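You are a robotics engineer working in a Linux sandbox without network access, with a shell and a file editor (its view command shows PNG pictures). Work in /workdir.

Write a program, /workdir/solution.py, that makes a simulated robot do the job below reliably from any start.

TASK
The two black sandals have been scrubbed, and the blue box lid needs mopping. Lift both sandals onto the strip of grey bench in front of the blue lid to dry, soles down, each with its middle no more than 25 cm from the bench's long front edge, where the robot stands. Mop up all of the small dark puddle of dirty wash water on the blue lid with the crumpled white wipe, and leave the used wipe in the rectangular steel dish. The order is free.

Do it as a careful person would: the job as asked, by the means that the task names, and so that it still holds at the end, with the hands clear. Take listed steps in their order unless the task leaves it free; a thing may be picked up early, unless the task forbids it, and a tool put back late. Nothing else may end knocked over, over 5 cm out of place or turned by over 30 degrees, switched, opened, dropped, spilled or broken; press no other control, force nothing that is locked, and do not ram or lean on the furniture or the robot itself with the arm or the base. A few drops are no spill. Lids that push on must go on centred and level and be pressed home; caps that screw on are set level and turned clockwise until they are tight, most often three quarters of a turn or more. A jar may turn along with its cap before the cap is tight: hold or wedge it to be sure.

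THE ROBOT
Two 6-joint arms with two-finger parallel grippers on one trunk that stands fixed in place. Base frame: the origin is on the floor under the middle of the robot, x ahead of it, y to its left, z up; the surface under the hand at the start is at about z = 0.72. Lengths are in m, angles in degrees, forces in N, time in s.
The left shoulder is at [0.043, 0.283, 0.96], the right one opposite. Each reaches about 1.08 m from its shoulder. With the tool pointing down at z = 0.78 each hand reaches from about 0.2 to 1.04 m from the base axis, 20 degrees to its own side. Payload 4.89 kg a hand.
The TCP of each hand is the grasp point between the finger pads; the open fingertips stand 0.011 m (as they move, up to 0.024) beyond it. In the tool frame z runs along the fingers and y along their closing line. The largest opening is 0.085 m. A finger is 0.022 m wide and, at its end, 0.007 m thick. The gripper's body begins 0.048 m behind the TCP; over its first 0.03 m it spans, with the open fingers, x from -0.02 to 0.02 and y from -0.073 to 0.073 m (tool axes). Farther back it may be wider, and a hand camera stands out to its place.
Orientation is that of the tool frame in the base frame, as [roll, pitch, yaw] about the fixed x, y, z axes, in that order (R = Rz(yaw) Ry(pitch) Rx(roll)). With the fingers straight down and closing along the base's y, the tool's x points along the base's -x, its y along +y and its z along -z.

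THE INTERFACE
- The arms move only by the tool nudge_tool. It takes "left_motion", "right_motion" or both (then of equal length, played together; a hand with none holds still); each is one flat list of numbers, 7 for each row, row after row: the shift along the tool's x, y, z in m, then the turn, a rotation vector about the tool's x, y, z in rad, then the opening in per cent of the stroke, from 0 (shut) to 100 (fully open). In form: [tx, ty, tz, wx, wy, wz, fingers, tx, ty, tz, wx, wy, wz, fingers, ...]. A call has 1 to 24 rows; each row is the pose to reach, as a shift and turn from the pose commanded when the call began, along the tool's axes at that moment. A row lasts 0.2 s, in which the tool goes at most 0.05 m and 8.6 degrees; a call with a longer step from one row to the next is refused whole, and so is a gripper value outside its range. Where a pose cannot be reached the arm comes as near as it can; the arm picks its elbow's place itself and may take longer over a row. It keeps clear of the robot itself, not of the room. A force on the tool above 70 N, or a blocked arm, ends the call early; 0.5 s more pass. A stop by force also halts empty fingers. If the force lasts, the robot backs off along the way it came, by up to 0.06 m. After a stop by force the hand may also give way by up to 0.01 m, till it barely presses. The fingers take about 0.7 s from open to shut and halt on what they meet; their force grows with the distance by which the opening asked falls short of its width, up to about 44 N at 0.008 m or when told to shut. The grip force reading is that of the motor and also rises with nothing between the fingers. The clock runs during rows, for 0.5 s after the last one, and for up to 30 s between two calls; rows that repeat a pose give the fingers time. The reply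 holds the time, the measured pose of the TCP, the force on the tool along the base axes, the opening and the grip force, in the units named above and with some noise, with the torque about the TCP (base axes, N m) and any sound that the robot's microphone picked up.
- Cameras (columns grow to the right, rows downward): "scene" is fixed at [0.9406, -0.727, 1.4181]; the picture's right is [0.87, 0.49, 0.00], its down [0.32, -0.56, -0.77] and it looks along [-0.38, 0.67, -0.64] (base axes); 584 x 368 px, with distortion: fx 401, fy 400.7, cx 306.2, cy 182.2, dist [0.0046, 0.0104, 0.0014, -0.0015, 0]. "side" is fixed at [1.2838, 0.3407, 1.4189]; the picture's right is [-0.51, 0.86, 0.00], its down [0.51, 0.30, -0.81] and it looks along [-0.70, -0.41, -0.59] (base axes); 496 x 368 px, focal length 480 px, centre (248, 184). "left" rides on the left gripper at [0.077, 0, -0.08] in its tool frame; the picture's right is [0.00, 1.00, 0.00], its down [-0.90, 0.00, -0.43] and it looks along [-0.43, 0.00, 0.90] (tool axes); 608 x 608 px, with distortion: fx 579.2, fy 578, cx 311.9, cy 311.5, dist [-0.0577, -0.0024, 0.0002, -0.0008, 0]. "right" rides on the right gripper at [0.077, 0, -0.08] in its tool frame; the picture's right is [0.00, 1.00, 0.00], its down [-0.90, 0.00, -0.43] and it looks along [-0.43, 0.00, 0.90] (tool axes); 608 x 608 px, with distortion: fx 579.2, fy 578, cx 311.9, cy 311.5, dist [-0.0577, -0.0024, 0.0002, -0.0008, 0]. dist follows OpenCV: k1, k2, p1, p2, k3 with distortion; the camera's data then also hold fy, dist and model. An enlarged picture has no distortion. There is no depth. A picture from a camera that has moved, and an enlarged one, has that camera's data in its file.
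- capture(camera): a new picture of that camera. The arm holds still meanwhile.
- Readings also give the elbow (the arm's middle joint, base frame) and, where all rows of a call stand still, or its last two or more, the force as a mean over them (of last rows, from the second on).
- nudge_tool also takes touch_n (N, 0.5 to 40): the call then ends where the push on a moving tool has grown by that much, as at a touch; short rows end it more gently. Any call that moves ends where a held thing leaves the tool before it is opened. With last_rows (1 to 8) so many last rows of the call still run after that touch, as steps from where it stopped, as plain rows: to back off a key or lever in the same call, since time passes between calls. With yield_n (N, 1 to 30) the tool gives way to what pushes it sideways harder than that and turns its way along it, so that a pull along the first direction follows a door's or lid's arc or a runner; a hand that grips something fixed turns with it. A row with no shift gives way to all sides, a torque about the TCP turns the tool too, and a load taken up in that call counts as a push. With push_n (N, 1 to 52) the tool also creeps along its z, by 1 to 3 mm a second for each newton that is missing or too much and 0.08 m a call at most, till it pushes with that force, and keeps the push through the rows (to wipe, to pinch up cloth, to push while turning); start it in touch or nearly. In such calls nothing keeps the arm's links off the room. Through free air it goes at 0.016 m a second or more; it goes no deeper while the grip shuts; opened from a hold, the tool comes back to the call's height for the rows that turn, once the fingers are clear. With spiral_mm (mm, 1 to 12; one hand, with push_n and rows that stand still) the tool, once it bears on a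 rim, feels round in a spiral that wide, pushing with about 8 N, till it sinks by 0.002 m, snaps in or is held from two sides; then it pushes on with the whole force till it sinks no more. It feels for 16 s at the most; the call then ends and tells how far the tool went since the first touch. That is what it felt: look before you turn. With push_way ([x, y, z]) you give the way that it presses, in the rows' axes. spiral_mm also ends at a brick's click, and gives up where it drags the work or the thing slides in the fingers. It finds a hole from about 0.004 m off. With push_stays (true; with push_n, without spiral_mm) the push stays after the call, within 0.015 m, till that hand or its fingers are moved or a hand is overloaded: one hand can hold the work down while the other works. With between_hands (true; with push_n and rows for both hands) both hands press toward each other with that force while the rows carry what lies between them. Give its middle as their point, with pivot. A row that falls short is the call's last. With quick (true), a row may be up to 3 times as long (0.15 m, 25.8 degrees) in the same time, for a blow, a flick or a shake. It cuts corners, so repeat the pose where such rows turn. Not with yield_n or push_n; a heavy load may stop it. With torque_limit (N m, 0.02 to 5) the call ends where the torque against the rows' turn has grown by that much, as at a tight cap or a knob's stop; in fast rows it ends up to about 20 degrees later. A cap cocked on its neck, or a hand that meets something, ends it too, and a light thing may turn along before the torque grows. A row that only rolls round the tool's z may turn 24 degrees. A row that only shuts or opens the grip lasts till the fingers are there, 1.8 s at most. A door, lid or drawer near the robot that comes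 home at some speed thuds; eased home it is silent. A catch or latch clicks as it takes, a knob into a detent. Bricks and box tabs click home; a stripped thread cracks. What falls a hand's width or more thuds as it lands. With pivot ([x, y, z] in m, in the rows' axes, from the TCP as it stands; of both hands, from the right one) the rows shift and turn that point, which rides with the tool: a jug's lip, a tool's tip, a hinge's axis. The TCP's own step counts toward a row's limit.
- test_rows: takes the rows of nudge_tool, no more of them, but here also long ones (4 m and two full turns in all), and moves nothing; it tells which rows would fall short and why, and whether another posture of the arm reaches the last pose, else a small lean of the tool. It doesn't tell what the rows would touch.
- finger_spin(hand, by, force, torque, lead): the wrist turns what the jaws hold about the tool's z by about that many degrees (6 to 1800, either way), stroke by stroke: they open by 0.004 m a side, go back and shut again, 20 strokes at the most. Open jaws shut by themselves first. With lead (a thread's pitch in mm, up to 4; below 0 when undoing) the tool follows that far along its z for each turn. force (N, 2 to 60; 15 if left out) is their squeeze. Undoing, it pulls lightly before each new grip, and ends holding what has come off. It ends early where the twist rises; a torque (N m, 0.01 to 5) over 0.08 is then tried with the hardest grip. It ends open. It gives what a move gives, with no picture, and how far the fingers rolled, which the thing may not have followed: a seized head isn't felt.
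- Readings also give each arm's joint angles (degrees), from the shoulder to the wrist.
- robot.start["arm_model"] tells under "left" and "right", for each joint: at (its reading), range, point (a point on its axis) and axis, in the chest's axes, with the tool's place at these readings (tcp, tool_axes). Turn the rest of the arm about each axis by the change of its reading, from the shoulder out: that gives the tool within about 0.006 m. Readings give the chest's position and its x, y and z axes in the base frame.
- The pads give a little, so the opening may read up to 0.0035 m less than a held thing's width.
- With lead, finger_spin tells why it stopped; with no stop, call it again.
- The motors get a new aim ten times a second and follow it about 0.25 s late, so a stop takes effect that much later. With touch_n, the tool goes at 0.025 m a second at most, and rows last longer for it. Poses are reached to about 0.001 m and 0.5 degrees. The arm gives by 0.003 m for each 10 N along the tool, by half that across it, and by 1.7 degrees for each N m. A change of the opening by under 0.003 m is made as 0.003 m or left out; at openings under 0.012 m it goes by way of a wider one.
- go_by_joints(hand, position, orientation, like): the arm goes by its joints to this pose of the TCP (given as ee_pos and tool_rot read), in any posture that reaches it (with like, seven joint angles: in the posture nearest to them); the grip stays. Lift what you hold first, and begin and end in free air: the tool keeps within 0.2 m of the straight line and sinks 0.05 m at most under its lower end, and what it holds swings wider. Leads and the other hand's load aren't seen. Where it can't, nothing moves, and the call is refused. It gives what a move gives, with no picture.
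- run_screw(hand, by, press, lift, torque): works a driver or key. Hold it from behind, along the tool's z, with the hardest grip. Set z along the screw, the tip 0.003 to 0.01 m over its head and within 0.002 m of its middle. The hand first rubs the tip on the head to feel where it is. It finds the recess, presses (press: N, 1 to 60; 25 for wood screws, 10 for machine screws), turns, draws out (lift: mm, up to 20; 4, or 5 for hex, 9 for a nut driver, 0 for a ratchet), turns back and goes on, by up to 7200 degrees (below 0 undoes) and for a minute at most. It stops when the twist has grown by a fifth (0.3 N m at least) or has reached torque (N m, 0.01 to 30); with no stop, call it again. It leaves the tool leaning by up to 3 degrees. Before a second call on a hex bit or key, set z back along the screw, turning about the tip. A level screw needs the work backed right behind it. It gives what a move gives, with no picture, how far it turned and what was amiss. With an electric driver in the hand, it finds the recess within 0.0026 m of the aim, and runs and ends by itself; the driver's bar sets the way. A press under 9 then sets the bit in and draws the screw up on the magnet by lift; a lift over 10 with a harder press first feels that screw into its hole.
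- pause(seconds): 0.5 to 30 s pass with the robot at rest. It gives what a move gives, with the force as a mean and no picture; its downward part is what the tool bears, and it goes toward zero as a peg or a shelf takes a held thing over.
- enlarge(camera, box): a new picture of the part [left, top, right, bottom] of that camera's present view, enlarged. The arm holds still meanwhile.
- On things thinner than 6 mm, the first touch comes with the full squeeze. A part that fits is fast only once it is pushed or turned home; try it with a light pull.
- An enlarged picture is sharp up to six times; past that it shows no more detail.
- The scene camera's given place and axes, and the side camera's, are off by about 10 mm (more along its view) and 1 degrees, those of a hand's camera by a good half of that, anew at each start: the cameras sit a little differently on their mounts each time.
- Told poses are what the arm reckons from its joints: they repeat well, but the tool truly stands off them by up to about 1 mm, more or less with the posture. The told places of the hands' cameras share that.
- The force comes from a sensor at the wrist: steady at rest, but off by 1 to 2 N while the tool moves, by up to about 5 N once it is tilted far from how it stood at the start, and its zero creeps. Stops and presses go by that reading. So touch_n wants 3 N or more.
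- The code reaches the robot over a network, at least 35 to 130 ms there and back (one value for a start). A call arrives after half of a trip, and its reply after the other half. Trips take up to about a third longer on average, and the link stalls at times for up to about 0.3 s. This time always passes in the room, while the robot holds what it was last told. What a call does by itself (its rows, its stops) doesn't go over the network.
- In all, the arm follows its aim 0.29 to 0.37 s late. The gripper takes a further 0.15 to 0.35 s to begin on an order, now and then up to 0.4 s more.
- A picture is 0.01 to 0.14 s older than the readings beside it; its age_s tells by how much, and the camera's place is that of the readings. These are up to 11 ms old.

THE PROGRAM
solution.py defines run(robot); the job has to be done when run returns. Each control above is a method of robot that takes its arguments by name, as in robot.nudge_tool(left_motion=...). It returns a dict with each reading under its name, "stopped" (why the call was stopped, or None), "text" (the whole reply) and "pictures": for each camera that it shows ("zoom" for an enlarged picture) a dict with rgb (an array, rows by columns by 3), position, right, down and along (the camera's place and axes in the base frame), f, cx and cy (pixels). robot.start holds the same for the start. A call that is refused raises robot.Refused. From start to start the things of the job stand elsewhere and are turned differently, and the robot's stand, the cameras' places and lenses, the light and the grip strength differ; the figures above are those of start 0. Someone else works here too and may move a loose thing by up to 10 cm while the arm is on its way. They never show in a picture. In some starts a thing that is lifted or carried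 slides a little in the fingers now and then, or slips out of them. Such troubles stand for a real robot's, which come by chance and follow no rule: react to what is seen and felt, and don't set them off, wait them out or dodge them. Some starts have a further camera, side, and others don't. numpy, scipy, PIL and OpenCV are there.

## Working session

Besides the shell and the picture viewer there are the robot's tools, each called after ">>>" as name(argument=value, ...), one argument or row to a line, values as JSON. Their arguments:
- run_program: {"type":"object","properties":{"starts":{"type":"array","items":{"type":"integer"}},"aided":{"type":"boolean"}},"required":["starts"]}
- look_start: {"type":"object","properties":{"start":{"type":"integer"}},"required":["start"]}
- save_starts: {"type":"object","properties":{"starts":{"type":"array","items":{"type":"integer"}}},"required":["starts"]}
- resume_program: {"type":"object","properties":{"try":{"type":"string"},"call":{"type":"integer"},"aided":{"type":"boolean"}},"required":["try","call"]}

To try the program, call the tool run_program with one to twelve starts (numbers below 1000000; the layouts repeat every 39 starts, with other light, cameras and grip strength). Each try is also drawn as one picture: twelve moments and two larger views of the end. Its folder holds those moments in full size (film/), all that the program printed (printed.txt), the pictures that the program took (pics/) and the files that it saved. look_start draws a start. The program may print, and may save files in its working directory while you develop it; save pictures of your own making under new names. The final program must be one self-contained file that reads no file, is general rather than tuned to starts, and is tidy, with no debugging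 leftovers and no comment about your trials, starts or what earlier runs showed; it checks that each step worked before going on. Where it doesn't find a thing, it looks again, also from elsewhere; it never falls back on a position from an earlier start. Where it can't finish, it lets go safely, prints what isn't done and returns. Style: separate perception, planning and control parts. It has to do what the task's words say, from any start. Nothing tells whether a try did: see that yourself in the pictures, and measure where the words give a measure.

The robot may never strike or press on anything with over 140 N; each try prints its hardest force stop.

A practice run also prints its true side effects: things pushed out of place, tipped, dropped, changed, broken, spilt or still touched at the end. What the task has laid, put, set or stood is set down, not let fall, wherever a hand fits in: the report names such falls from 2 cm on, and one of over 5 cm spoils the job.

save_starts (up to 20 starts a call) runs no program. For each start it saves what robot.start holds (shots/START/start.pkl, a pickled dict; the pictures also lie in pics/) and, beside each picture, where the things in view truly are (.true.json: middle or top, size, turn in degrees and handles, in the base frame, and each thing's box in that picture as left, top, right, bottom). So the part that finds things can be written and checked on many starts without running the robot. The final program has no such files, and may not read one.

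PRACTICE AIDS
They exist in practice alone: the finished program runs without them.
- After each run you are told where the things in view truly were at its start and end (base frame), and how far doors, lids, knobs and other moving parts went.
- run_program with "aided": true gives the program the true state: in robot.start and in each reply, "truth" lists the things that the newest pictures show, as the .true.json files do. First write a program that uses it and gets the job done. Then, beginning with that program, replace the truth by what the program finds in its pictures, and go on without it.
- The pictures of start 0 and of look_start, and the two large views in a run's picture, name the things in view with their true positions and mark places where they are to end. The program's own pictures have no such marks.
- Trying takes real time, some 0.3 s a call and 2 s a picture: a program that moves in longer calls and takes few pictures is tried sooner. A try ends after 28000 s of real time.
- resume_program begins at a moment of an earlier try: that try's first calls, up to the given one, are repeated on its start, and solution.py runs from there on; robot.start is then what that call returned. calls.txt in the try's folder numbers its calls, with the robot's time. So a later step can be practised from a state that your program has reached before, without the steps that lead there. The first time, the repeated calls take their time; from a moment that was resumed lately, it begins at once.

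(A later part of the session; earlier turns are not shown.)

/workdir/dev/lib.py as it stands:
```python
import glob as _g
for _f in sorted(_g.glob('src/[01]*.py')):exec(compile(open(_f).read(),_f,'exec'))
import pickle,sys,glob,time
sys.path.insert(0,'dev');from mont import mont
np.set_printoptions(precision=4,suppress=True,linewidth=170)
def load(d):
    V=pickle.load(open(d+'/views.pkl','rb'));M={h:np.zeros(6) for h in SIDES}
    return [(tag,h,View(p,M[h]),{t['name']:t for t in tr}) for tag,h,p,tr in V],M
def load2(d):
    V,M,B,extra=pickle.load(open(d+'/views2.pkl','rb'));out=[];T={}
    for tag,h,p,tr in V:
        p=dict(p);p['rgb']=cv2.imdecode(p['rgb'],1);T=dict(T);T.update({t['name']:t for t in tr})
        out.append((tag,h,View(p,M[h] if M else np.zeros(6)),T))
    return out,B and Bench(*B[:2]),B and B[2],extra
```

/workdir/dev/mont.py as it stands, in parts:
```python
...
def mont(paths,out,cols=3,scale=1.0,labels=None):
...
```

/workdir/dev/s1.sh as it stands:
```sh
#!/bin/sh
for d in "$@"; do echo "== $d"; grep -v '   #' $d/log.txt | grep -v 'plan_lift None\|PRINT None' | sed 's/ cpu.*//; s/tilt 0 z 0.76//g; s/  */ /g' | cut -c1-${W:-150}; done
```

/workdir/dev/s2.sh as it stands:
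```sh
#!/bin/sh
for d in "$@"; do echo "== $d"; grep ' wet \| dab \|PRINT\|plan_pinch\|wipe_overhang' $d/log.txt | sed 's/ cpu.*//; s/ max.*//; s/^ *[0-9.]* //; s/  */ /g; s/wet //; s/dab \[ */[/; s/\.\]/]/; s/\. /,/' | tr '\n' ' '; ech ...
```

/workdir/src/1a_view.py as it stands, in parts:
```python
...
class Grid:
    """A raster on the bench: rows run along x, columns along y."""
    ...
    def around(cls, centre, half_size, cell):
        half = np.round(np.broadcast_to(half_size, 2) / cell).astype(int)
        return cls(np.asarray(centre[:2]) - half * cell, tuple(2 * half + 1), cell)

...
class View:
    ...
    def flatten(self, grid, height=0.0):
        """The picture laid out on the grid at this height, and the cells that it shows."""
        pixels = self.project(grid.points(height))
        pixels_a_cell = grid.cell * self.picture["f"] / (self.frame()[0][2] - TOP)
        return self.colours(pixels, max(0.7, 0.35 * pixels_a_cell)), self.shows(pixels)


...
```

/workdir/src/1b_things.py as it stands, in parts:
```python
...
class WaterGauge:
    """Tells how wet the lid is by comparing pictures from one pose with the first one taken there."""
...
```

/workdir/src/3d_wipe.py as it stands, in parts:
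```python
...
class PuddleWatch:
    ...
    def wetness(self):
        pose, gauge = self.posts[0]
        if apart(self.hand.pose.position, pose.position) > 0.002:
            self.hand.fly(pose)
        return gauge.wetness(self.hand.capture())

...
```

>>> run_program(
  starts=[0,1,2,5,7,8,11,13,18,19,20,24],
  aided=true,
)

```text
start 0: the program ran to its end; ended at 403 s after 192 calls; force stops 0; side effects: none; picture: runs/033_start0/film.png
truly, at the start (base frame, m): black right sandal middle [0.716, 0.209, 0.76], turned 136.0 degrees; bench front top [0.378, 0.12, 0.72], turned -90.0 degrees; black left sandal middle [0.901, -0.095, 0.76], turned 173.0 degrees; white wipe middle [0.759, -0.385, 0.731], its own corners [[0.755, -0.305, 0.727], [0.687, -0.45, 0.722], [0.801, -0.483, 0.72], [0.78, -0.311, 0.725]], 61% lying open; steel dish for used swabs middle [0.364, -0.24, 0.729], turned 131.0 degrees; steel pump dish middle [0.93, 0.192, 0.815], slid to -0.0 (shut 0.0, open 0.006); steel pump collar middle [0.93, 0.192, 0.768], turned -81.0 degrees; pale blue toothbrush middle [0.72, 0.4, 0.727], turned 0.0 degrees; cotton swab middle [0.868, 0.339, 0.747], turned -74.0 degrees; cotton swab middle [0.867, 0.334, 0.741], turned -66.0 degrees; cotton swab middle [0.865, 0.345, 0.743], turned -99.0 degrees; cotton swab middle [0.87, 0.344, 0.743], turned -99.0 degrees; cotton swab middle [0.871, 0.336, 0.741], turned -66.0 degrees; cotton swab middle [0.871, 0.33, 0.735], turned -51.0 degrees; cotton swab middle [0.876, 0.347, 0.746], turned -99.0 degrees; cotton swab middle [0.875, 0.34, 0.741], turned -66.0 degrees
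truly, at the end (base frame, m): black right sandal middle [0.406, 0.267, 0.76], turned -179.0 degrees; bench front top [0.378, 0.12, 0.72], turned -90.0 degrees; black left sandal middle [0.408, 0.049, 0.76], turned 180.0 degrees; white wipe middle [0.365, -0.235, 0.74], its own corners [[0.327, -0.201, 0.736], [0.375, -0.292, 0.736], [0.43, -0.247, 0.744], [0.345, -0.187, 0.728]], 26% lying open; steel dish for used swabs middle [0.364, -0.24, 0.729], turned 131.0 degrees; yellow hand brush middle [0.44, 0.5, 0.732], turned -90.0 degrees; yellow tape roll middle [0.38, 0.65, 0.735], turned -90.0 degrees; cream brush cup middle [0.61, -0.62, 0.768], turned -90.0 degrees
truly, parts that move: steel pump dish slides from 0 (shut) to 6 (open) mm: -0 at the start, -0 to -0 on the way, -0 at the end
Trying again: the sandal is no longer where it was seen.
Done: both sandals on the strip.
Done: the puddle mopped up.
Done: the wipe in the dish.

start 1: the program ran to its end; ended at 371 s after 185 calls; force stops 0; side effects: none; picture: runs/033_start1/film.png
truly, at the start (base frame, m): black right sandal middle [0.716, 0.259, 0.76], turned 136.0 degrees; bench front top [0.378, 0.17, 0.72], turned -90.0 degrees; black left sandal middle [0.878, -0.019, 0.76], turned -141.0 degrees; white wipe middle [0.759, -0.335, 0.731], its own corners [[0.755, -0.255, 0.727], [0.687, -0.4, 0.722], [0.801, -0.433, 0.72], [0.78, -0.261, 0.725]], 61% lying open; steel dish for used swabs middle [0.445, -0.39, 0.729], turned 103.0 degrees; pale blue toothbrush middle [0.72, 0.45, 0.727], turned 0.0 degrees; steel pump dish middle [0.93, 0.242, 0.815], slid to -0.0 (shut 0.0, open 0.006); steel pump collar middle [0.93, 0.242, 0.768], turned -81.0 degrees; cotton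 swab middle [0.868, 0.389, 0.747], turned -74.0 degrees; yellow hand brush middle [0.44, 0.55, 0.732], turned -90.0 degrees; cotton swab middle [0.867, 0.384, 0.741], turned -66.0 degrees; cotton swab middle [0.865, 0.395, 0.743], turned -99.0 degrees; cotton swab middle [0.871, 0.386, 0.741], turned -66.0 degrees; cotton swab middle [0.87, 0.394, 0.743], turned -99.0 degrees; white bowl middle [0.918, 0.13, 0.75], turned -90.0 degrees; glass pump bottle middle [0.93, 0.242, 0.76], turned -81.0 degrees
truly, at the end (base frame, m): black right sandal middle [0.407, 0.337, 0.76], turned -179.0 degrees; bench front top [0.378, 0.17, 0.72], turned -90.0 degrees; black left sandal middle [0.408, 0.081, 0.76], turned 179.0 degrees; white wipe middle [0.447, -0.385, 0.739], its own corners [[0.423, -0.34, 0.737], [0.439, -0.438, 0.735], [0.497, -0.43, 0.738], [0.445, -0.335, 0.728]], 25% lying open; steel dish for used swabs middle [0.445, -0.39, 0.729], turned 103.0 degrees; yellow hand brush middle [0.44, 0.55, 0.732], turned -90.0 degrees; cream brush cup middle [0.61, -0.57, 0.768], turned -90.0 degrees; yellow tape roll middle [0.38, 0.7, 0.735], turned -90.0 degrees
truly, parts that move: steel pump dish slides from 0 (shut) to 6 (open) mm: -0 at the start, -0 to -0 on the way, -0 at the end
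Done: both sandals on the strip.
Done: the puddle mopped up.
Done: the wipe in the dish.

start 2: the program ran to its end; ended at 429 s after 211 calls; force stops 0; side effects: none; picture: runs/033_start2/film.png
truly, at the start (base frame, m): black right sandal middle [0.766, 0.309, 0.76], turned 136.0 degrees; bench front top [0.428, 0.22, 0.72], turned -90.0 degrees; black left sandal middle [0.948, 0.029, 0.76], turned -162.0 degrees; white wipe middle [0.809, -0.285, 0.731], its own corners [[0.805, -0.205, 0.727], [0.737, -0.35, 0.722], [0.851, -0.383, 0.72], [0.83, -0.211, 0.725]], 61% lying open; steel dish for used swabs middle [0.559, -0.404, 0.729], turned -22.0 degrees; cream brush cup middle [0.66, -0.52, 0.768], turned -90.0 degrees; yellow hand brush middle [0.49, 0.6, 0.732], turned -90.0 degrees
truly, at the end (base frame, m): black right sandal middle [0.457, 0.367, 0.76], turned -179.0 degrees; bench front top [0.428, 0.22, 0.72], turned -90.0 degrees; black left sandal middle [0.458, 0.209, 0.76], turned 180.0 degrees; white wipe middle [0.554, -0.399, 0.74], its own corners [[0.501, -0.387, 0.736], [0.601, -0.439, 0.739], [0.63, -0.386, 0.741], [0.511, -0.371, 0.729]], 28% lying open; steel dish for used swabs middle [0.558, -0.404, 0.729], turned -22.0 degrees; yellow hand brush middle [0.49, 0.6, 0.732], turned -90.0 degrees; yellow tape roll middle [0.43, 0.75, 0.735], turned -90.0 degrees; cream brush cup middle [0.66, -0.52, 0.768], turned -90.0 degrees
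truly, parts that move: steel pump dish slides from 0 (shut) to 6 (open) mm: -0 at the start, -0 to -0 on the way, -0 at the end
The sandal caught or slipped on the way; taking it anew.
Done: both sandals on the strip.
Done: the puddle mopped up.
Done: the wipe in the dish.

start 5: the program ran to its end; ended at 334 s after 162 calls; force stops 0; side effects: none; picture: runs/033_start5/film.png
truly, at the start (base frame, m): black right sandal middle [0.716, 0.309, 0.76], turned 136.0 degrees; bench front top [0.378, 0.22, 0.72], turned -90.0 degrees; black left sandal middle [0.906, 0.017, 0.76], turned -25.0 degrees; white wipe middle [0.759, -0.285, 0.731], its own corners [[0.755, -0.205, 0.727], [0.687, -0.35, 0.722], [0.801, -0.383, 0.72], [0.78, -0.211, 0.725]], 61% lying open; steel dish for used swabs middle [0.383, -0.106, 0.729], turned -6.0 degrees; pale blue toothbrush middle [0.72, 0.5, 0.727], turned 0.0 degrees
truly, at the end (base frame, m): black right sandal middle [0.406, 0.365, 0.76], turned 180.0 degrees; bench front top [0.378, 0.22, 0.72], turned -90.0 degrees; black left sandal middle [0.411, 0.163, 0.76], turned 0.0 degrees; white wipe middle [0.38, -0.1, 0.739], its own corners [[0.325, -0.098, 0.737], [0.424, -0.128, 0.736], [0.435, -0.072, 0.733], [0.331, -0.077, 0.724]], 25% lying open; steel dish for used swabs middle [0.383, -0.106, 0.729], turned -6.0 degrees; yellow hand brush middle [0.44, 0.6, 0.732], turned -90.0 degrees; cream brush cup middle [0.61, -0.52, 0.768], turned -90.0 degrees; yellow tape roll middle [0.38, 0.75, 0.735], turned -90.0 degrees
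truly, parts that move: steel pump dish slides from 0 (shut) to 6 (open) mm: -0 at the start, -0 to -0 on the way, -0 at the end
Done: both sandals on the strip.
Done: the puddle mopped up.
Done: the wipe in the dish.

start 7: the program ran to its end; ended at 357 s after 170 calls; force stops 0; side effects: none; picture: runs/033_start7/film.png
truly, at the start (base frame, m): black right sandal middle [0.716, 0.259, 0.76], turned 136.0 degrees; bench front top [0.378, 0.17, 0.72], turned -90.0 degrees; black left sandal middle [0.837, -0.037, 0.76], turned 26.0 degrees; white wipe middle [0.759, -0.335, 0.731], its own corners [[0.755, -0.255, 0.727], [0.687, -0.4, 0.722], [0.801, -0.433, 0.72], [0.78, -0.261, 0.725]], 61% lying open; steel dish for used swabs middle [0.582, -0.284, 0.729], turned 49.0 degrees; cream brush cup middle [0.61, -0.57, 0.768], turned -90.0 degrees
truly, at the end (base frame, m): black right sandal middle [0.406, 0.315, 0.76], turned 180.0 degrees; bench front top [0.378, 0.17, 0.72], turned -90.0 degrees; black left sandal middle [0.413, 0.096, 0.76], turned -1.0 degrees; white wipe middle [0.59, -0.281, 0.74], its own corners [[0.606, -0.228, 0.735], [0.543, -0.312, 0.745], [0.579, -0.346, 0.725], [0.624, -0.244, 0.729]], 26% lying open; steel dish for used swabs middle [0.582, -0.284, 0.729], turned 49.0 degrees; yellow hand brush middle [0.44, 0.55, 0.732], turned -90.0 degrees; cream brush cup middle [0.61, -0.57, 0.768], turned -90.0 degrees; yellow tape roll middle [0.38, 0.7, 0.735], turned -90.0 degrees
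truly, parts that move: steel pump dish slides from 0 (shut) to 6 (open) mm: -0 at the start, -0 to -0 on the way, -0 at the end
Done: both sandals on the strip.
Done: the puddle mopped up.
Done: the wipe in the dish.

start 8: the program ran to its end; ended at 360 s after 180 calls; force stops 0; side effects: none; picture: runs/033_start8/film.png
truly, at the start (base frame, m): black right sandal middle [0.716, 0.259, 0.76], turned 136.0 degrees; bench front top [0.378, 0.17, 0.72], turned -90.0 degrees; black left sandal middle [0.813, -0.058, 0.76], turned -6.0 degrees; white wipe middle [0.759, -0.335, 0.731], its own corners [[0.755, -0.255, 0.727], [0.687, -0.401, 0.722], [0.801, -0.433, 0.72], [0.78, -0.261, 0.725]], 62% lying open; steel dish for used swabs middle [0.655, -0.254, 0.729], turned 173.0 degrees; cream brush cup middle [0.61, -0.57, 0.768], turned -90.0 degrees; pale blue toothbrush middle [0.72, 0.45, 0.727], turned 0.0 degrees; sponge middle [0.75, -0.61, 0.736]; steel pump dish middle [0.93, 0.242, 0.815], slid to -0.0 (shut 0.0, open 0.006); steel pump collar middle [0.93, 0.242, 0.768], turned -81.0 degrees; cotton swab middle [0.868, 0.389, 0.747], turned -74.0 degrees; cotton swab middle [0.865, 0.395, 0.743], turned -99.0 degrees; cotton swab middle [0.867, 0.384, 0.741], turned -66.0 degrees; cotton swab middle [0.87, 0.394, 0.743], turned -99.0 degrees; cotton swab middle [0.871, 0.386, 0.741], turned -66.0 degrees; cotton swab middle [0.871, 0.38, 0.735], turned -51.0 degrees
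truly, at the end (base frame, m): black right sandal middle [0.409, 0.315, 0.76], turned 180.0 degrees; bench front top [0.378, 0.17, 0.72], turned -90.0 degrees; black left sandal middle [0.414, 0.095, 0.76], turned -2.0 degrees; white wipe middle [0.65, -0.251, 0.74], its own corners [[0.595, -0.256, 0.736], [0.705, -0.276, 0.739], [0.709, -0.214, 0.745], [0.6, -0.238, 0.729]], 28% lying open; steel dish for used swabs middle [0.655, -0.254, 0.729], turned 173.0 degrees; yellow hand brush middle [0.44, 0.55, 0.732], turned -90.0 degrees; cream brush cup middle [0.61, -0.57, 0.768], turned -90.0 degrees; yellow tape roll middle [0.38, 0.7, 0.735], turned -90.0 degrees
truly, parts that move: steel pump dish slides from 0 (shut) to 6 (open) mm: -0 at the start, -0 to -0 on the way, -0 at the end
Trying again: the sandal is no longer where it was seen.
Done: both sandals on the strip.
Done: the puddle mopped up.
Done: the wipe in the dish.

start 11: the program ran to its end; ended at 456 s after 238 calls; force stops 0; side effects: none; picture: runs/033_start11/film.png
truly, at the start (base frame, m): black right sandal middle [0.716, 0.259, 0.76], turned 136.0 degrees; bench front top [0.378, 0.17, 0.72], turned -90.0 degrees; black left sandal middle [0.895, -0.065, 0.76], turned 175.0 degrees; white wipe middle [0.759, -0.335, 0.731], its own corners [[0.755, -0.255, 0.727], [0.687, -0.4, 0.722], [0.801, -0.433, 0.72], [0.78, -0.261, 0.725]], 61% lying open; steel dish for used swabs middle [0.465, -0.467, 0.729], turned 44.0 degrees; pale blue toothbrush middle [0.72, 0.45, 0.727], turned 0.0 degrees; steel pump dish middle [0.93, 0.242, 0.815], slid to -0.0 (shut 0.0, open 0.006); steel pump collar middle [0.93, 0.242, 0.768], turned -81.0 degrees; cotton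 swab middle [0.868, 0.389, 0.747], turned -74.0 degrees; cotton swab middle [0.867, 0.384, 0.741], turned -66.0 degrees; cotton swab middle [0.865, 0.395, 0.743], turned -99.0 degrees; cotton swab middle [0.871, 0.386, 0.741], turned -66.0 degrees; cotton swab middle [0.87, 0.394, 0.743], turned -99.0 degrees; cotton swab middle [0.871, 0.38, 0.735], turned -51.0 degrees; cotton swab middle [0.867, 0.399, 0.738], turned -112.0 degrees; cotton swab middle [0.876, 0.397, 0.746], turned -99.0 degrees
truly, at the end (base frame, m): black right sandal middle [0.407, 0.319, 0.76], turned -179.0 degrees; bench front top [0.378, 0.17, 0.72], turned -90.0 degrees; black left sandal middle [0.407, 0.099, 0.76], turned -180.0 degrees; white wipe middle [0.473, -0.465, 0.74], its own corners [[0.497, -0.418, 0.737], [0.417, -0.481, 0.732], [0.458, -0.536, 0.74], [0.513, -0.434, 0.73]], 27% lying open; steel dish for used swabs middle [0.465, -0.467, 0.729], turned 44.0 degrees; yellow hand brush middle [0.44, 0.55, 0.732], turned -90.0 degrees; cream brush cup middle [0.61, -0.57, 0.768], turned -90.0 degrees; yellow tape roll middle [0.38, 0.7, 0.735], turned -90.0 degrees
truly, parts that move: steel pump dish slides from 0 (shut) to 6 (open) mm: -0 at the start, -0 to -0 on the way, -0 at the end
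Trying again: the fingers did not get round the sole.
Done: both sandals on the strip.
Done: the puddle mopped up.
Done: the wipe in the dish.

start 13: the program ran to its end; ended at 381 s after 180 calls; force stops 0; side effects: none; picture: runs/033_start13/film.png
truly, at the start (base frame, m): black right sandal middle [0.716, 0.209, 0.76], turned 136.0 degrees; bench front top [0.378, 0.12, 0.72], turned -90.0 degrees; black left sandal middle [0.841, -0.081, 0.76], turned -155.0 degrees; white wipe middle [0.759, -0.385, 0.731], its own corners [[0.755, -0.305, 0.727], [0.687, -0.45, 0.722], [0.801, -0.483, 0.72], [0.78, -0.311, 0.725]], 61% lying open; steel dish for used swabs middle [0.552, -0.455, 0.729], turned 12.0 degrees; pale blue toothbrush middle [0.72, 0.4, 0.727], turned 0.0 degrees
truly, at the end (base frame, m): black right sandal middle [0.409, 0.251, 0.76], turned 135.0 degrees; bench front top [0.378, 0.12, 0.72], turned -90.0 degrees; black left sandal middle [0.409, 0.028, 0.76], turned 180.0 degrees; white wipe middle [0.558, -0.456, 0.74], its own corners [[0.596, -0.42, 0.736], [0.502, -0.454, 0.742], [0.507, -0.501, 0.727], [0.605, -0.442, 0.732]], 25% lying open; steel dish for used swabs middle [0.552, -0.455, 0.729], turned 12.0 degrees; yellow hand brush middle [0.44, 0.5, 0.732], turned -90.0 degrees; yellow tape roll middle [0.38, 0.65, 0.735], turned -90.0 degrees; cream brush cup middle [0.61, -0.62, 0.768], turned -90.0 degrees
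truly, parts that move: steel pump dish slides from 0 (shut) to 6 (open) mm: -0 at the start, -0 to -0 on the way, -0 at the end
Done: both sandals on the strip.
Done: the puddle mopped up.
Done: the wipe in the dish.

start 18: the program ran to its end; ended at 600 s after 317 calls; force stops 0; side effects: none; picture: runs/033_start18/film.png
truly, at the start (base frame, m): black right sandal middle [0.716, 0.259, 0.76], turned 136.0 degrees; bench front top [0.378, 0.17, 0.72], turned -90.0 degrees; black left sandal middle [0.896, -0.014, 0.76], turned 141.0 degrees; white wipe middle [0.759, -0.335, 0.731], its own corners [[0.755, -0.255, 0.727], [0.687, -0.4, 0.722], [0.801, -0.433, 0.72], [0.78, -0.261, 0.725]], 61% lying open; steel dish for used swabs middle [0.498, -0.095, 0.729], turned -156.0 degrees; yellow hand brush middle [0.44, 0.55, 0.732], turned -90.0 degrees; cream brush cup middle [0.61, -0.57, 0.768], turned -90.0 degrees
truly, at the end (base frame, m): black right sandal middle [0.407, 0.314, 0.76], turned -179.0 degrees; bench front top [0.378, 0.17, 0.72], turned -90.0 degrees; black left sandal middle [0.407, 0.156, 0.76], turned -180.0 degrees; white wipe middle [0.504, -0.095, 0.74], its own corners [[0.538, -0.053, 0.736], [0.449, -0.091, 0.734], [0.459, -0.158, 0.736], [0.549, -0.073, 0.73]], 27% lying open; steel dish for used swabs middle [0.498, -0.095, 0.729], turned -156.0 degrees; yellow hand brush middle [0.44, 0.55, 0.732], turned -90.0 degrees; cream brush cup middle [0.61, -0.57, 0.768], turned -90.0 degrees; yellow tape roll middle [0.38, 0.7, 0.735], turned -90.0 degrees
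truly, parts that move: steel pump dish slides from 0 (shut) to 6 (open) mm: -0 at the start, -0 to -0 on the way, -0 at the end
The sandal caught or slipped on the way; taking it anew.
Trying again: the fingers did not get round the sole.
Trying again: the fingers did not get round the sole.
Trying again: the fingers did not get round the sole.
Trying again: the fingers did not get round the sole.
Trying again: the sandal is no longer where it was seen.
Done: both sandals on the strip.
Done: the puddle mopped up.
Done: the wipe in the dish.

start 19: the program ran to its end; ended at 441 s after 215 calls; force stops 0; side effects: none; picture: runs/033_start19/film.png
truly, at the start (base frame, m): black right sandal middle [0.716, 0.259, 0.76], turned 136.0 degrees; bench front top [0.378, 0.17, 0.72], turned -90.0 degrees; black left sandal middle [0.906, -0.045, 0.76], turned 166.0 degrees; white wipe middle [0.759, -0.335, 0.731], its own corners [[0.755, -0.255, 0.727], [0.687, -0.4, 0.722], [0.801, -0.433, 0.72], [0.78, -0.261, 0.725]], 61% lying open; steel dish for used swabs middle [0.462, -0.067, 0.729], turned -14.0 degrees; pale blue toothbrush middle [0.72, 0.45, 0.727], turned 0.0 degrees; yellow hand brush middle [0.44, 0.55, 0.732], turned -90.0 degrees; steel pump dish middle [0.93, 0.242, 0.815], slid to -0.0 (shut 0.0, open 0.006); cotton swab middle [0.868, 0.389, 0.747], turned -74.0 degrees; cotton swab middle [0.865, 0.395, 0.743], turned -99.0 degrees; cotton swab middle [0.867, 0.384, 0.741], turned -66.0 degrees; steel pump collar middle [0.93, 0.242, 0.768], turned -81.0 degrees; cotton swab middle [0.87, 0.394, 0.743], turned -99.0 degrees; cotton swab middle [0.871, 0.386, 0.741], turned -66.0 degrees; cotton swab middle [0.871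, 0.38, 0.735], turned -51.0 degrees; cotton swab middle [0.867, 0.399, 0.738], turned -112.0 degrees
truly, at the end (base frame, m): black right sandal middle [0.406, 0.335, 0.76], turned -180.0 degrees; bench front top [0.378, 0.17, 0.72], turned -90.0 degrees; black left sandal middle [0.409, 0.096, 0.76], turned 180.0 degrees; white wipe middle [0.46, -0.06, 0.74], its own corners [[0.405, -0.049, 0.737], [0.507, -0.09, 0.734], [0.533, -0.038, 0.74], [0.415, -0.03, 0.726]], 28% lying open; steel dish for used swabs middle [0.462, -0.067, 0.729], turned -14.0 degrees; yellow hand brush middle [0.44, 0.55, 0.732], turned -90.0 degrees; cream brush cup middle [0.61, -0.57, 0.768], turned -90.0 degrees; yellow tape roll middle [0.38, 0.7, 0.735], turned -90.0 degrees
truly, parts that move: steel pump dish slides from 0 (shut) to 6 (open) mm: -0 at the start, -0 to -0 on the way, -0 at the end
Trying again: the sandal is no longer where it was seen.
Done: both sandals on the strip.
Done: the puddle mopped up.
Done: the wipe in the dish.

start 20: the program ran to its end; ended at 363 s after 167 calls; force stops 0; side effects: none; picture: runs/033_start20/film.png
truly, at the start (base frame, m): black right sandal middle [0.716, 0.259, 0.76], turned 136.0 degrees; bench front top [0.378, 0.17, 0.72], turned -90.0 degrees; black left sandal middle [0.911, -0.026, 0.76], turned -4.0 degrees; white wipe middle [0.759, -0.335, 0.731], its own corners [[0.755, -0.255, 0.727], [0.687, -0.4, 0.722], [0.801, -0.433, 0.72], [0.78, -0.261, 0.725]], 61% lying open; steel dish for used swabs middle [0.624, -0.291, 0.729], turned 18.0 degrees; cream brush cup middle [0.61, -0.57, 0.768], turned -90.0 degrees; pale blue toothbrush middle [0.72, 0.45, 0.727], turned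 0.0 degrees; steel pump dish middle [0.93, 0.242, 0.815], slid to -0.0 (shut 0.0, open 0.006); steel pump collar middle [0.93, 0.242, 0.768], turned -81.0 degrees; cotton swab middle [0.868, 0.389, 0.747], turned -74.0 degrees; cotton swab middle [0.867, 0.384, 0.741], turned -66.0 degrees; cotton swab middle [0.865, 0.395, 0.743], turned -99.0 degrees; cotton swab middle [0.87, 0.394, 0.743], turned -99.0 degrees; cotton swab middle [0.871, 0.386, 0.741], turned -66.0 degrees; cotton swab middle [0.871, 0.38, 0.735], turned -51.0 degrees; cotton swab middle [0.876, 0.397, 0.746], turned -99.0 degrees
truly, at the end (base frame, m): black right sandal middle [0.407, 0.316, 0.76], turned -180.0 degrees; bench front top [0.378, 0.17, 0.72], turned -90.0 degrees; black left sandal middle [0.412, 0.096, 0.76], turned 0.0 degrees; white wipe middle [0.631, -0.292, 0.74], its own corners [[0.676, -0.259, 0.736], [0.574, -0.282, 0.736], [0.594, -0.35, 0.745], [0.683, -0.281, 0.731]], 28% lying open; steel dish for used swabs middle [0.624, -0.291, 0.729], turned 18.0 degrees; yellow hand brush middle [0.44, 0.55, 0.732], turned -90.0 degrees; cream brush cup middle [0.61, -0.57, 0.768], turned -90.0 degrees; yellow tape roll middle [0.38, 0.7, 0.735], turned -90.0 degrees
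truly, parts that move: steel pump dish slides from 0 (shut) to 6 (open) mm: -0 at the start, -0 to -0 on the way, -0 at the end
Done: both sandals on the strip.
Done: the puddle mopped up.
Done: the wipe in the dish.

start 24: the program ran to its end; ended at 356 s after 176 calls; force stops 0; side effects: none; picture: runs/033_start24/film.png
truly, at the start (base frame, m): black right sandal middle [0.716, 0.209, 0.76], turned 136.0 degrees; bench front top [0.378, 0.12, 0.72], turned -90.0 degrees; black left sandal middle [0.885, -0.075, 0.76], turned -170.0 degrees; white wipe middle [0.759, -0.385, 0.731], its own corners [[0.755, -0.305, 0.727], [0.687, -0.45, 0.722], [0.801, -0.483, 0.72], [0.78, -0.311, 0.725]], 61% lying open; steel dish for used swabs middle [0.548, -0.294, 0.729], turned 141.0 degrees; pale blue toothbrush middle [0.72, 0.4, 0.727], turned 0.0 degrees; cotton swab middle [0.868, 0.339, 0.747], turned -74.0 degrees; cotton swab middle [0.865, 0.345, 0.743], turned -99.0 degrees; cotton swab middle [0.867, 0.334, 0.741], turned -66.0 degrees; cotton swab middle [0.87, 0.344, 0.743], turned -99.0 degrees; cotton swab middle [0.871, 0.336, 0.741], turned -66.0 degrees; cotton swab middle [0.876, 0.347, 0.746], turned -99.0 degrees; cotton swab middle [0.867, 0.349, 0.738], turned -112.0 degrees; cotton swab middle [0.875, 0.34, 0.741], turned -66.0 degrees; steel pump dish middle [0.93, 0.192, 0.815], slid to -0.0 (shut 0.0, open 0.006); cotton swab middle [0.871, 0.33, 0.735], turned -51.0 degrees
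truly, at the end (base frame, m): black right sandal middle [0.409, 0.264, 0.76], turned 135.0 degrees; bench front top [0.378, 0.12, 0.72], turned -90.0 degrees; black left sandal middle [0.412, 0.043, 0.76], turned 180.0 degrees; white wipe middle [0.547, -0.286, 0.739], its own corners [[0.501, -0.26, 0.736], [0.566, -0.338, 0.738], [0.622, -0.3, 0.738], [0.516, -0.245, 0.728]], 27% lying open; steel dish for used swabs middle [0.548, -0.294, 0.729], turned 141.0 degrees; yellow hand brush middle [0.44, 0.5, 0.732], turned -90.0 degrees; yellow tape roll middle [0.38, 0.65, 0.735], turned -90.0 degrees; cream brush cup middle [0.61, -0.62, 0.768], turned -90.0 degrees
truly, parts that move: steel pump dish slides from 0 (shut) to 6 (open) mm: -0 at the start, -0 to -0 on the way, -0 at the end
Done: both sandals on the strip.
Done: the puddle mopped up.
Done: the wipe in the dish.
```

```bash
cd /workdir; dev/s2.sh runs/033_* | sed 's/plan_pinch [^]]*\][^]]*\]//; s/PRINT Done[^.]*\.//g; s/PRINT [^.]*\.//g' | cut -c1-700; cat > dev/v14.py <<'E'
exec(open('dev/lib.py').read())
ims=[];lab=[]
for d in sys.argv[1:]:
    V,bench,cl,ex=load2(d)
    v=[x for x in V if x[0].startswith('look/close_views/inspect_dish')][-1][2];t=V[-1][3]['steel dish for used swabs']
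    ims.append(v.flatten(Grid.around(t['centre'],.1,.0008),.018)[0][...,::-1].clip(0,255).astype(np.uint8));lab.append(d[-7:])
    v=[x for x in V if 'wetness' in x[0]][-1][2]
    ims.append(v.flatten(Grid.around(ex[0][2],.1,.0008))[0][...,::-1].clip(0,255).astype(np.uint8));lab.append('')
mont(ims,'view/a.png',6,1,lab)
E
python3 dev/v14.py runs/033_*
```

```text
== runs/033_start0
   1809 [1,4] 1460 [12,23] 1244 [25,5] 990 [-1,41] 969 [20,10] 762 [19,-2] 663 [22,13] 567 [35,-8] 583 [20,1] 404 [5,-25] 111 [-32,-16] 19 [6,-28] 0 0 wipe_overhang 1.7e-05     
== runs/033_start1
  1807 [0,1] 1334 [-10,26] 1018 [-16,13] 836 [-28,0] 685 [-35,-16] 422 [-46,22] 433 [-52,8] 345 [-48,-18] 230 [2,11] 75 [27,-9] 32 [-46,-22] 2 2 wipe_overhang 4.4e-05     
== runs/033_start11
   1815 [0,-2] 1287 [11,19] 1070 [19,8] 831 [21,-2] 774 [32,-5] 674 [30,12] 708 [37,-16] 623 [0,3] 335 [23,-8] 216 [41,-18] 171 [44,-24] 83 [15,-4] 5 [-26,6] 1 0 wipe_overhang 4.9999999999999996e-06     
== runs/033_start13
  1817 [0,-2] 1211 [-16,11] 956 [-30,19] 685 [-29,35] 578 [-25,0] 268 [-29,-12] 179 [-44,-12] 162 [-33,7] 43 [-10,-6] 31 [-1,-29] 6 [-14,8] 2 2 wipe_overhang 0.0     
== runs/033_start18
        1804 [2,-1] 1414 [-11,15] 924 [-31,11] 803 [-19,16] 595 [-17,4] 380 [-27,-10] 213 [-28,-19] 86 [-10,1] 42 [9,-37] 3 2 wipe_overhang 0.0     
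== runs/033_start19
   1781 [-3,1] 1336 [-13,22] 917 [-23,12] 814 [-38,31] 644 [-52,22] 692 [-32,3] 409 [-30,-14] 133 [-33,-25] 22 [-22,-6] 5 [13,19] 2 5 [13,20] 0 0 wipe_overhang 0.0     
== runs/033_start2
   1825 [-2,-1] 1430 [9,21] 1033 [23,2] 851 [29,-8] 730 [38,-21] 651 [22,5] 609 [29,-13] 474 [-2,4] 152 [22,-7] 62 [18,-12] 29 [3,11] 9 [-11,4] 0 0 wipe_overhang 2e-06     
== runs/033_start20
  1820 [2,3] 1300 [-15,19] 1040 [-18,2] 705 [-23,-14] 425 [-34,-19] 252 [0,-34] 98 [-22,-34] 33 [7,-42] 13 [-53,-30] 21 [-22,18] 5 [1,-5] 3 2 wipe_overhang 2.2e-05     
== runs/033_start24
  1834 [0,3] 1325 [-7,33] 958 [-10,18] 801 [10,12] 696 [5,5] 380 [-14,1] 184 [-2,-27] 36 [5,-30] 4 [16,-23] 2 1 wipe_overhang 0.00011399999999999999     
== runs/033_start5
  1812 [2,1] 1277 [-12,23] 887 [-27,12] 733 [-36,0] 651 [-50,-8] 553 [-58,-6] 457 [-26,11] 204 [-29,-19] 82 [23,-5] 26 [-30,-30] 2 1 wipe_overhang 2.7e-05     
== runs/033_start7
  1818 [-2,1] 1221 [-19,23] 910 [-19,8] 611 [-24,-1] 447 [-45,39] 516 [-26,7] 287 [-18,-6] 114 [-15,4] 37 [-24,24] 11 [-4,13] 15 [-10,24] 3 [13,-30] 0 0 wipe_overhang 2.3e-05     
== runs/033_start8
   1828 [-1,-1] 1406 [4,22] 1089 [5,11] 871 [15,1] 715 [16,11] 536 [26,-8] 472 [37,-15] 476 [20,-12] 197 [28,-22] 88 [12,7] 40 [31,-32] 23 [-23,0] 4 [-31,16] 0 0 wipe_overhang 0.0     
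```

View /workdir/view/a.png

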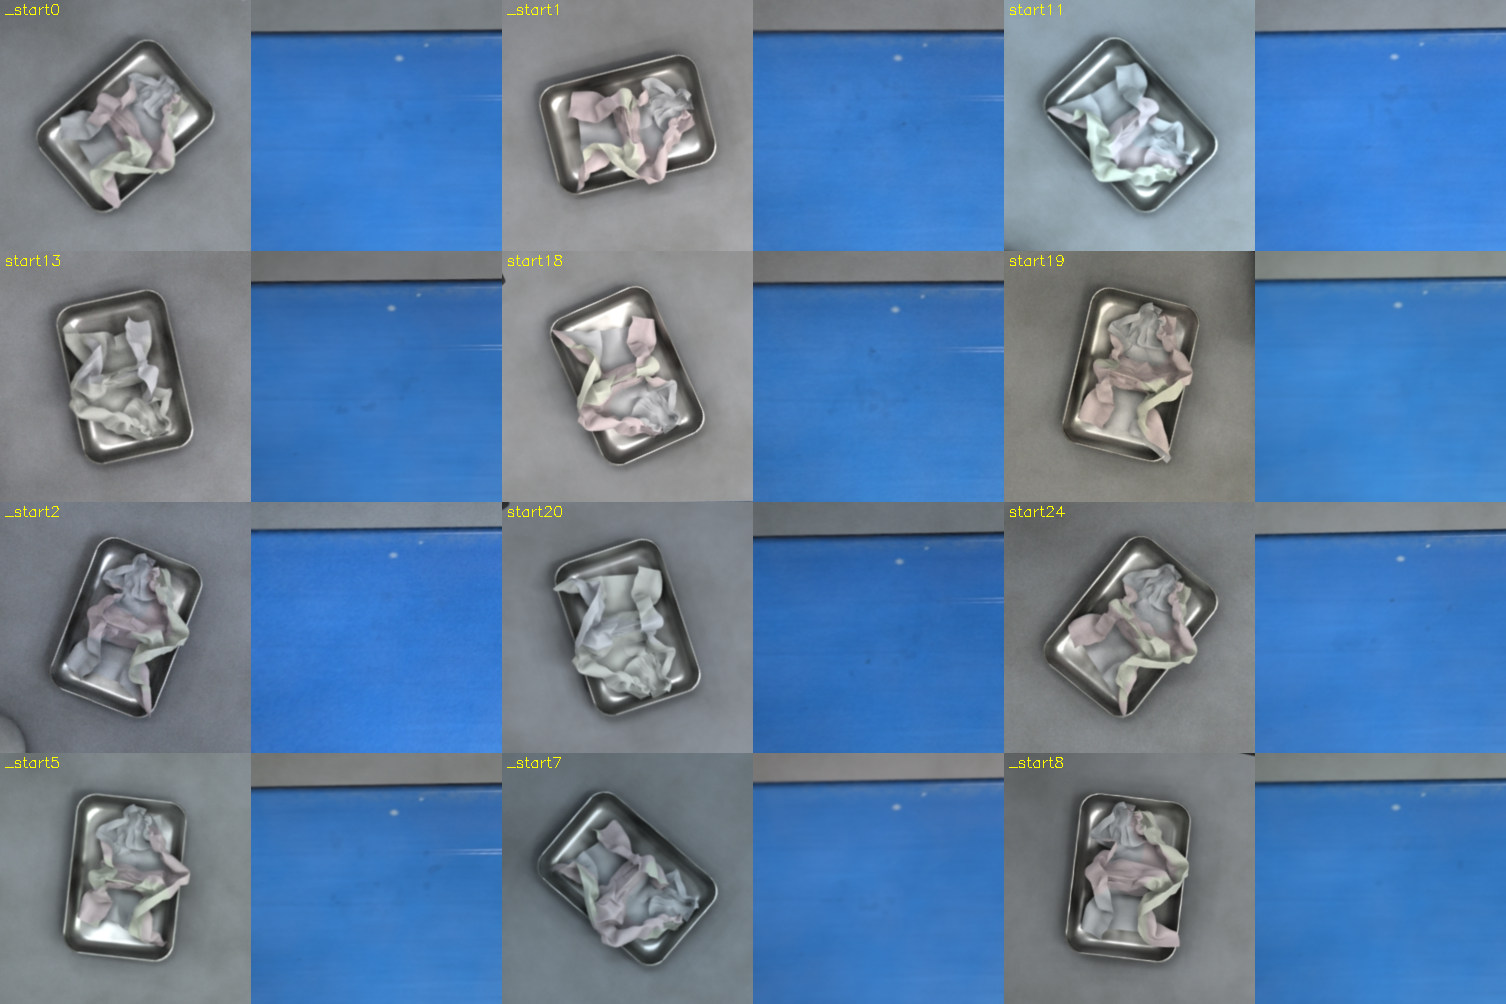

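```bash
cd /workdir; cat > dev/v15.py <<'E'
exec(open('dev/lib.py').read())
ims=[];lab=[]
for d in sys.argv[1:]:
    V,bench,cl,ex=load2(d);g=Grid.around(ex[0][2],(.085,.1),.001)
    G=[(v,WaterGauge(v,g)) for tag,h,v,T in V if tag.startswith('__init__')]
    for v in [v for tag,h,v,T in V if tag.startswith('wetness')][-2:]:
        ga=min(G,key=lambda x:np.linalg.norm(x[0].picture['position']-v.picture['position']))[1]
        s=[]
        for f in(.06,.045,.035,.025,-1):
            WaterGauge.FAINTEST=f;w=ga.wetness(v);s.append('%.0f'%w.sum())
        ims.append(cv2.applyColorMap((w*.55/.08*255).clip(0,255).astype(np.uint8),cv2.COLORMAP_JET));lab.append(d[-2:]+' '+' '.join(s[:4]))
mont(ims,'view/a.png',6,1.2,lab)
E
python3 dev/v15.py runs/033_*; dev/s1.sh runs/033_start18 | head -60
```

```text
== runs/033_start18
 45.6 fit_mount [-0.0069 0.0029 -0.0083 -0.006 0.0008 0.0101] 
 66.3 fit_mount [ 0.0008 0.0092 -0.002 -0.0029 0.0107 0.0137] 
 66.3 things [0.238 0.198 0. ] [0.6785 0.0801] ['ERR [-1.9 1. ] dyaw -0.4 ', 'ERR [-0.7 0.1] dyaw -0.7 '] dish ERR [-1.6 -0.6] dyaw 0.0 tilt 0 z 0.729
 82.3 inspect_sandal [ 0.7154 0.2602 135.1321 1. ] ERR [-0.6 1.2] dyaw -0.9 
 82.3 plan_lift ['left -55,-1 T-180 t-5', ([ 0.408, 0.316, 180. ])] 
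 104.9 PRINT The sandal caught or slipped on the way; taking it anew.
 110.7 inspect_sandal [ 0.5692 0.2898 179.0282 1. ] ERR [-0.8 0.8] dyaw 0.0 
 112.7 inspect_sandal [ 0.5691 0.2898 179.0756 1. ] ERR [-0.9 0.8] dyaw 0.1 
 112.7 plan_lift ['left -55,-1 T-180 t-5', ([ 0.408, 0.316, 180. ])] 
 141.6 inspect_sandal [ 0.4057 0.3148 180.9403 1. ] ERR [-1.3 0.8] dyaw -0.1 
 149.1 inspect_sandal [ 0.8957 -0.0137 140.7228 -0.874 ] ERR [-0.3 0.3] dyaw -0.3 
 149.1 plan_tow ['left 117,-13 T-200 t10', ([ 0.844, 0.016, 140.723])] 
 184.6 PRINT Trying again: the fingers did not get round the sole.
 193.6 inspect_sandal [ 0.8972 -0.0156 139.405 -0.9169] ERR [-0.8 0.4] dyaw -0.6 
 193.6 plan_tow ['left 117,-13 T-200 t10', ([ 0.845, 0.014, 139.405])] 
 230.6 PRINT Trying again: the fingers did not get round the sole.
 239.6 inspect_sandal [ 0.8976 -0.0182 138.0967 -0.9172] ERR [-0.4 -0.2] dyaw 0.1 
 239.6 plan_tow ['left 117,-13 T-200 t10', ([ 0.846, 0.012, 138.097])] 
 276.6 PRINT Trying again: the fingers did not get round the sole.
 285.0 inspect_sandal [ 0.8991 -0.0202 136.9954 -0.9174] ERR [ 0.1 -0.2] dyaw -0.0 
 285.0 plan_tow ['left 117,-13 T-200 t10', ([ 0.847, 0.01 , 136.995])] 
 320.0 PRINT Trying again: the fingers did not get round the sole.
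 328.4 inspect_sandal [ 0.8991 -0.0218 135.8675 -0.9275] ERR [0.1 0.2] dyaw -0.1 
 328.4 plan_tow ['left 117,-13 T-200 t10', ([ 0.847, 0.008, 135.867])] 
 360.1 inspect_sandal [ 0.8489 0.0071 135.2556 -0.942 ] ERR [-0.1 1.1] dyaw -0.7 
 360.1 plan_tow ['left 117,-13 T-200 t10', ([ 0.828, 0.028, 135.256])] 
 384.9 inspect_sandal [ 0.83 0.0274 134.9763 -0.9364] ERR [-1. 0.4] dyaw -1.0 
 384.9 plan_lift ['right -57,1 T-180 t0', ([ 0.408, 0.096, 180. ])] 
 403.4 inspect_sandal [ 0.7838 0.0969 134.1101 -0.8691] ERR [-0.2 0.9] dyaw -0.9 
 403.4 PRINT Trying again: the sandal is no longer where it was seen.
 405.6 inspect_sandal [ 0.7828 0.0968 134.2154 -0.9544] ERR [-1.2 0.8] dyaw -0.8 
 405.6 plan_lift ['left -55,1 T-180 t-5', ([ 0.408, 0.156, 180. ])] 
 448.0 inspect_sandal [ 0.4062 0.1574 179.8506 -1. ] ERR [-0.8 1.4] dyaw -0.1 
 448.0 dry_sandals True 
 455.1 find_dishes [(np.float32(0.54), 'ERR [-0. 0.9] dyaw 0.0 tilt 0 z 0.729'), (np.float32(0.53), 'ERR [-0.6 0.4] dyaw 0.0 tilt 0 z 0.729')]
 458.3 wipes_in [[([ 0.7546, -0.3463, 84.7804]), np.float64(0.012992), np.True_]] 
 458.3 inspect_wipe [ 0.7546 -0.3463 84.7804] ERR [ -4.4 -11.3] dyaw 84.8 tilt None z 0.731
 458.3 plan_pinch [Pose(position=([ 0.7546, -0.3463, 0.788 ]), yaw=np.float64(-5.219571536658378), tilt=0.0), 100] 
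 460.1 wipes_in [[([ 0.7615, -0.3439, 79.4165]), np.float64(0.014688), np.False_]] 
 473.2 plan_carry_height 0.068 
 481.8 plan_carry_height 0.135 
 486.0 wet 1804 max 1.00 clarity 0.94
 486.0 dab [ 2. -1.]
 493.8 wet 1414 max 0.93 clarity 0.94
 493.8 dab [-11. 15.]
 502.4 wet 924 max 1.00 clarity 0.94
 502.4 dab [-31. 11.]
 511.8 wet 803 max 0.94 clarity 0.94
 511.8 dab [-19. 16.]
 519.5 wet 595 max 0.88 clarity 0.94
 519.5 dab [-17. 4.]
 528.9 wet 380 max 0.96 clarity 0.94
 528.9 dab [-27. -10.]
 537.5 wet 213 max 0.89 clarity 0.94
 537.5 dab [-28. -19.]
 546.1 wet 86 max 0.68 clarity 0.94
 546.1 dab [-10. 1.]
 554.7 wet 42 max 0.58 clarity 0.94
 554.7 dab [ 9. -37.]
```

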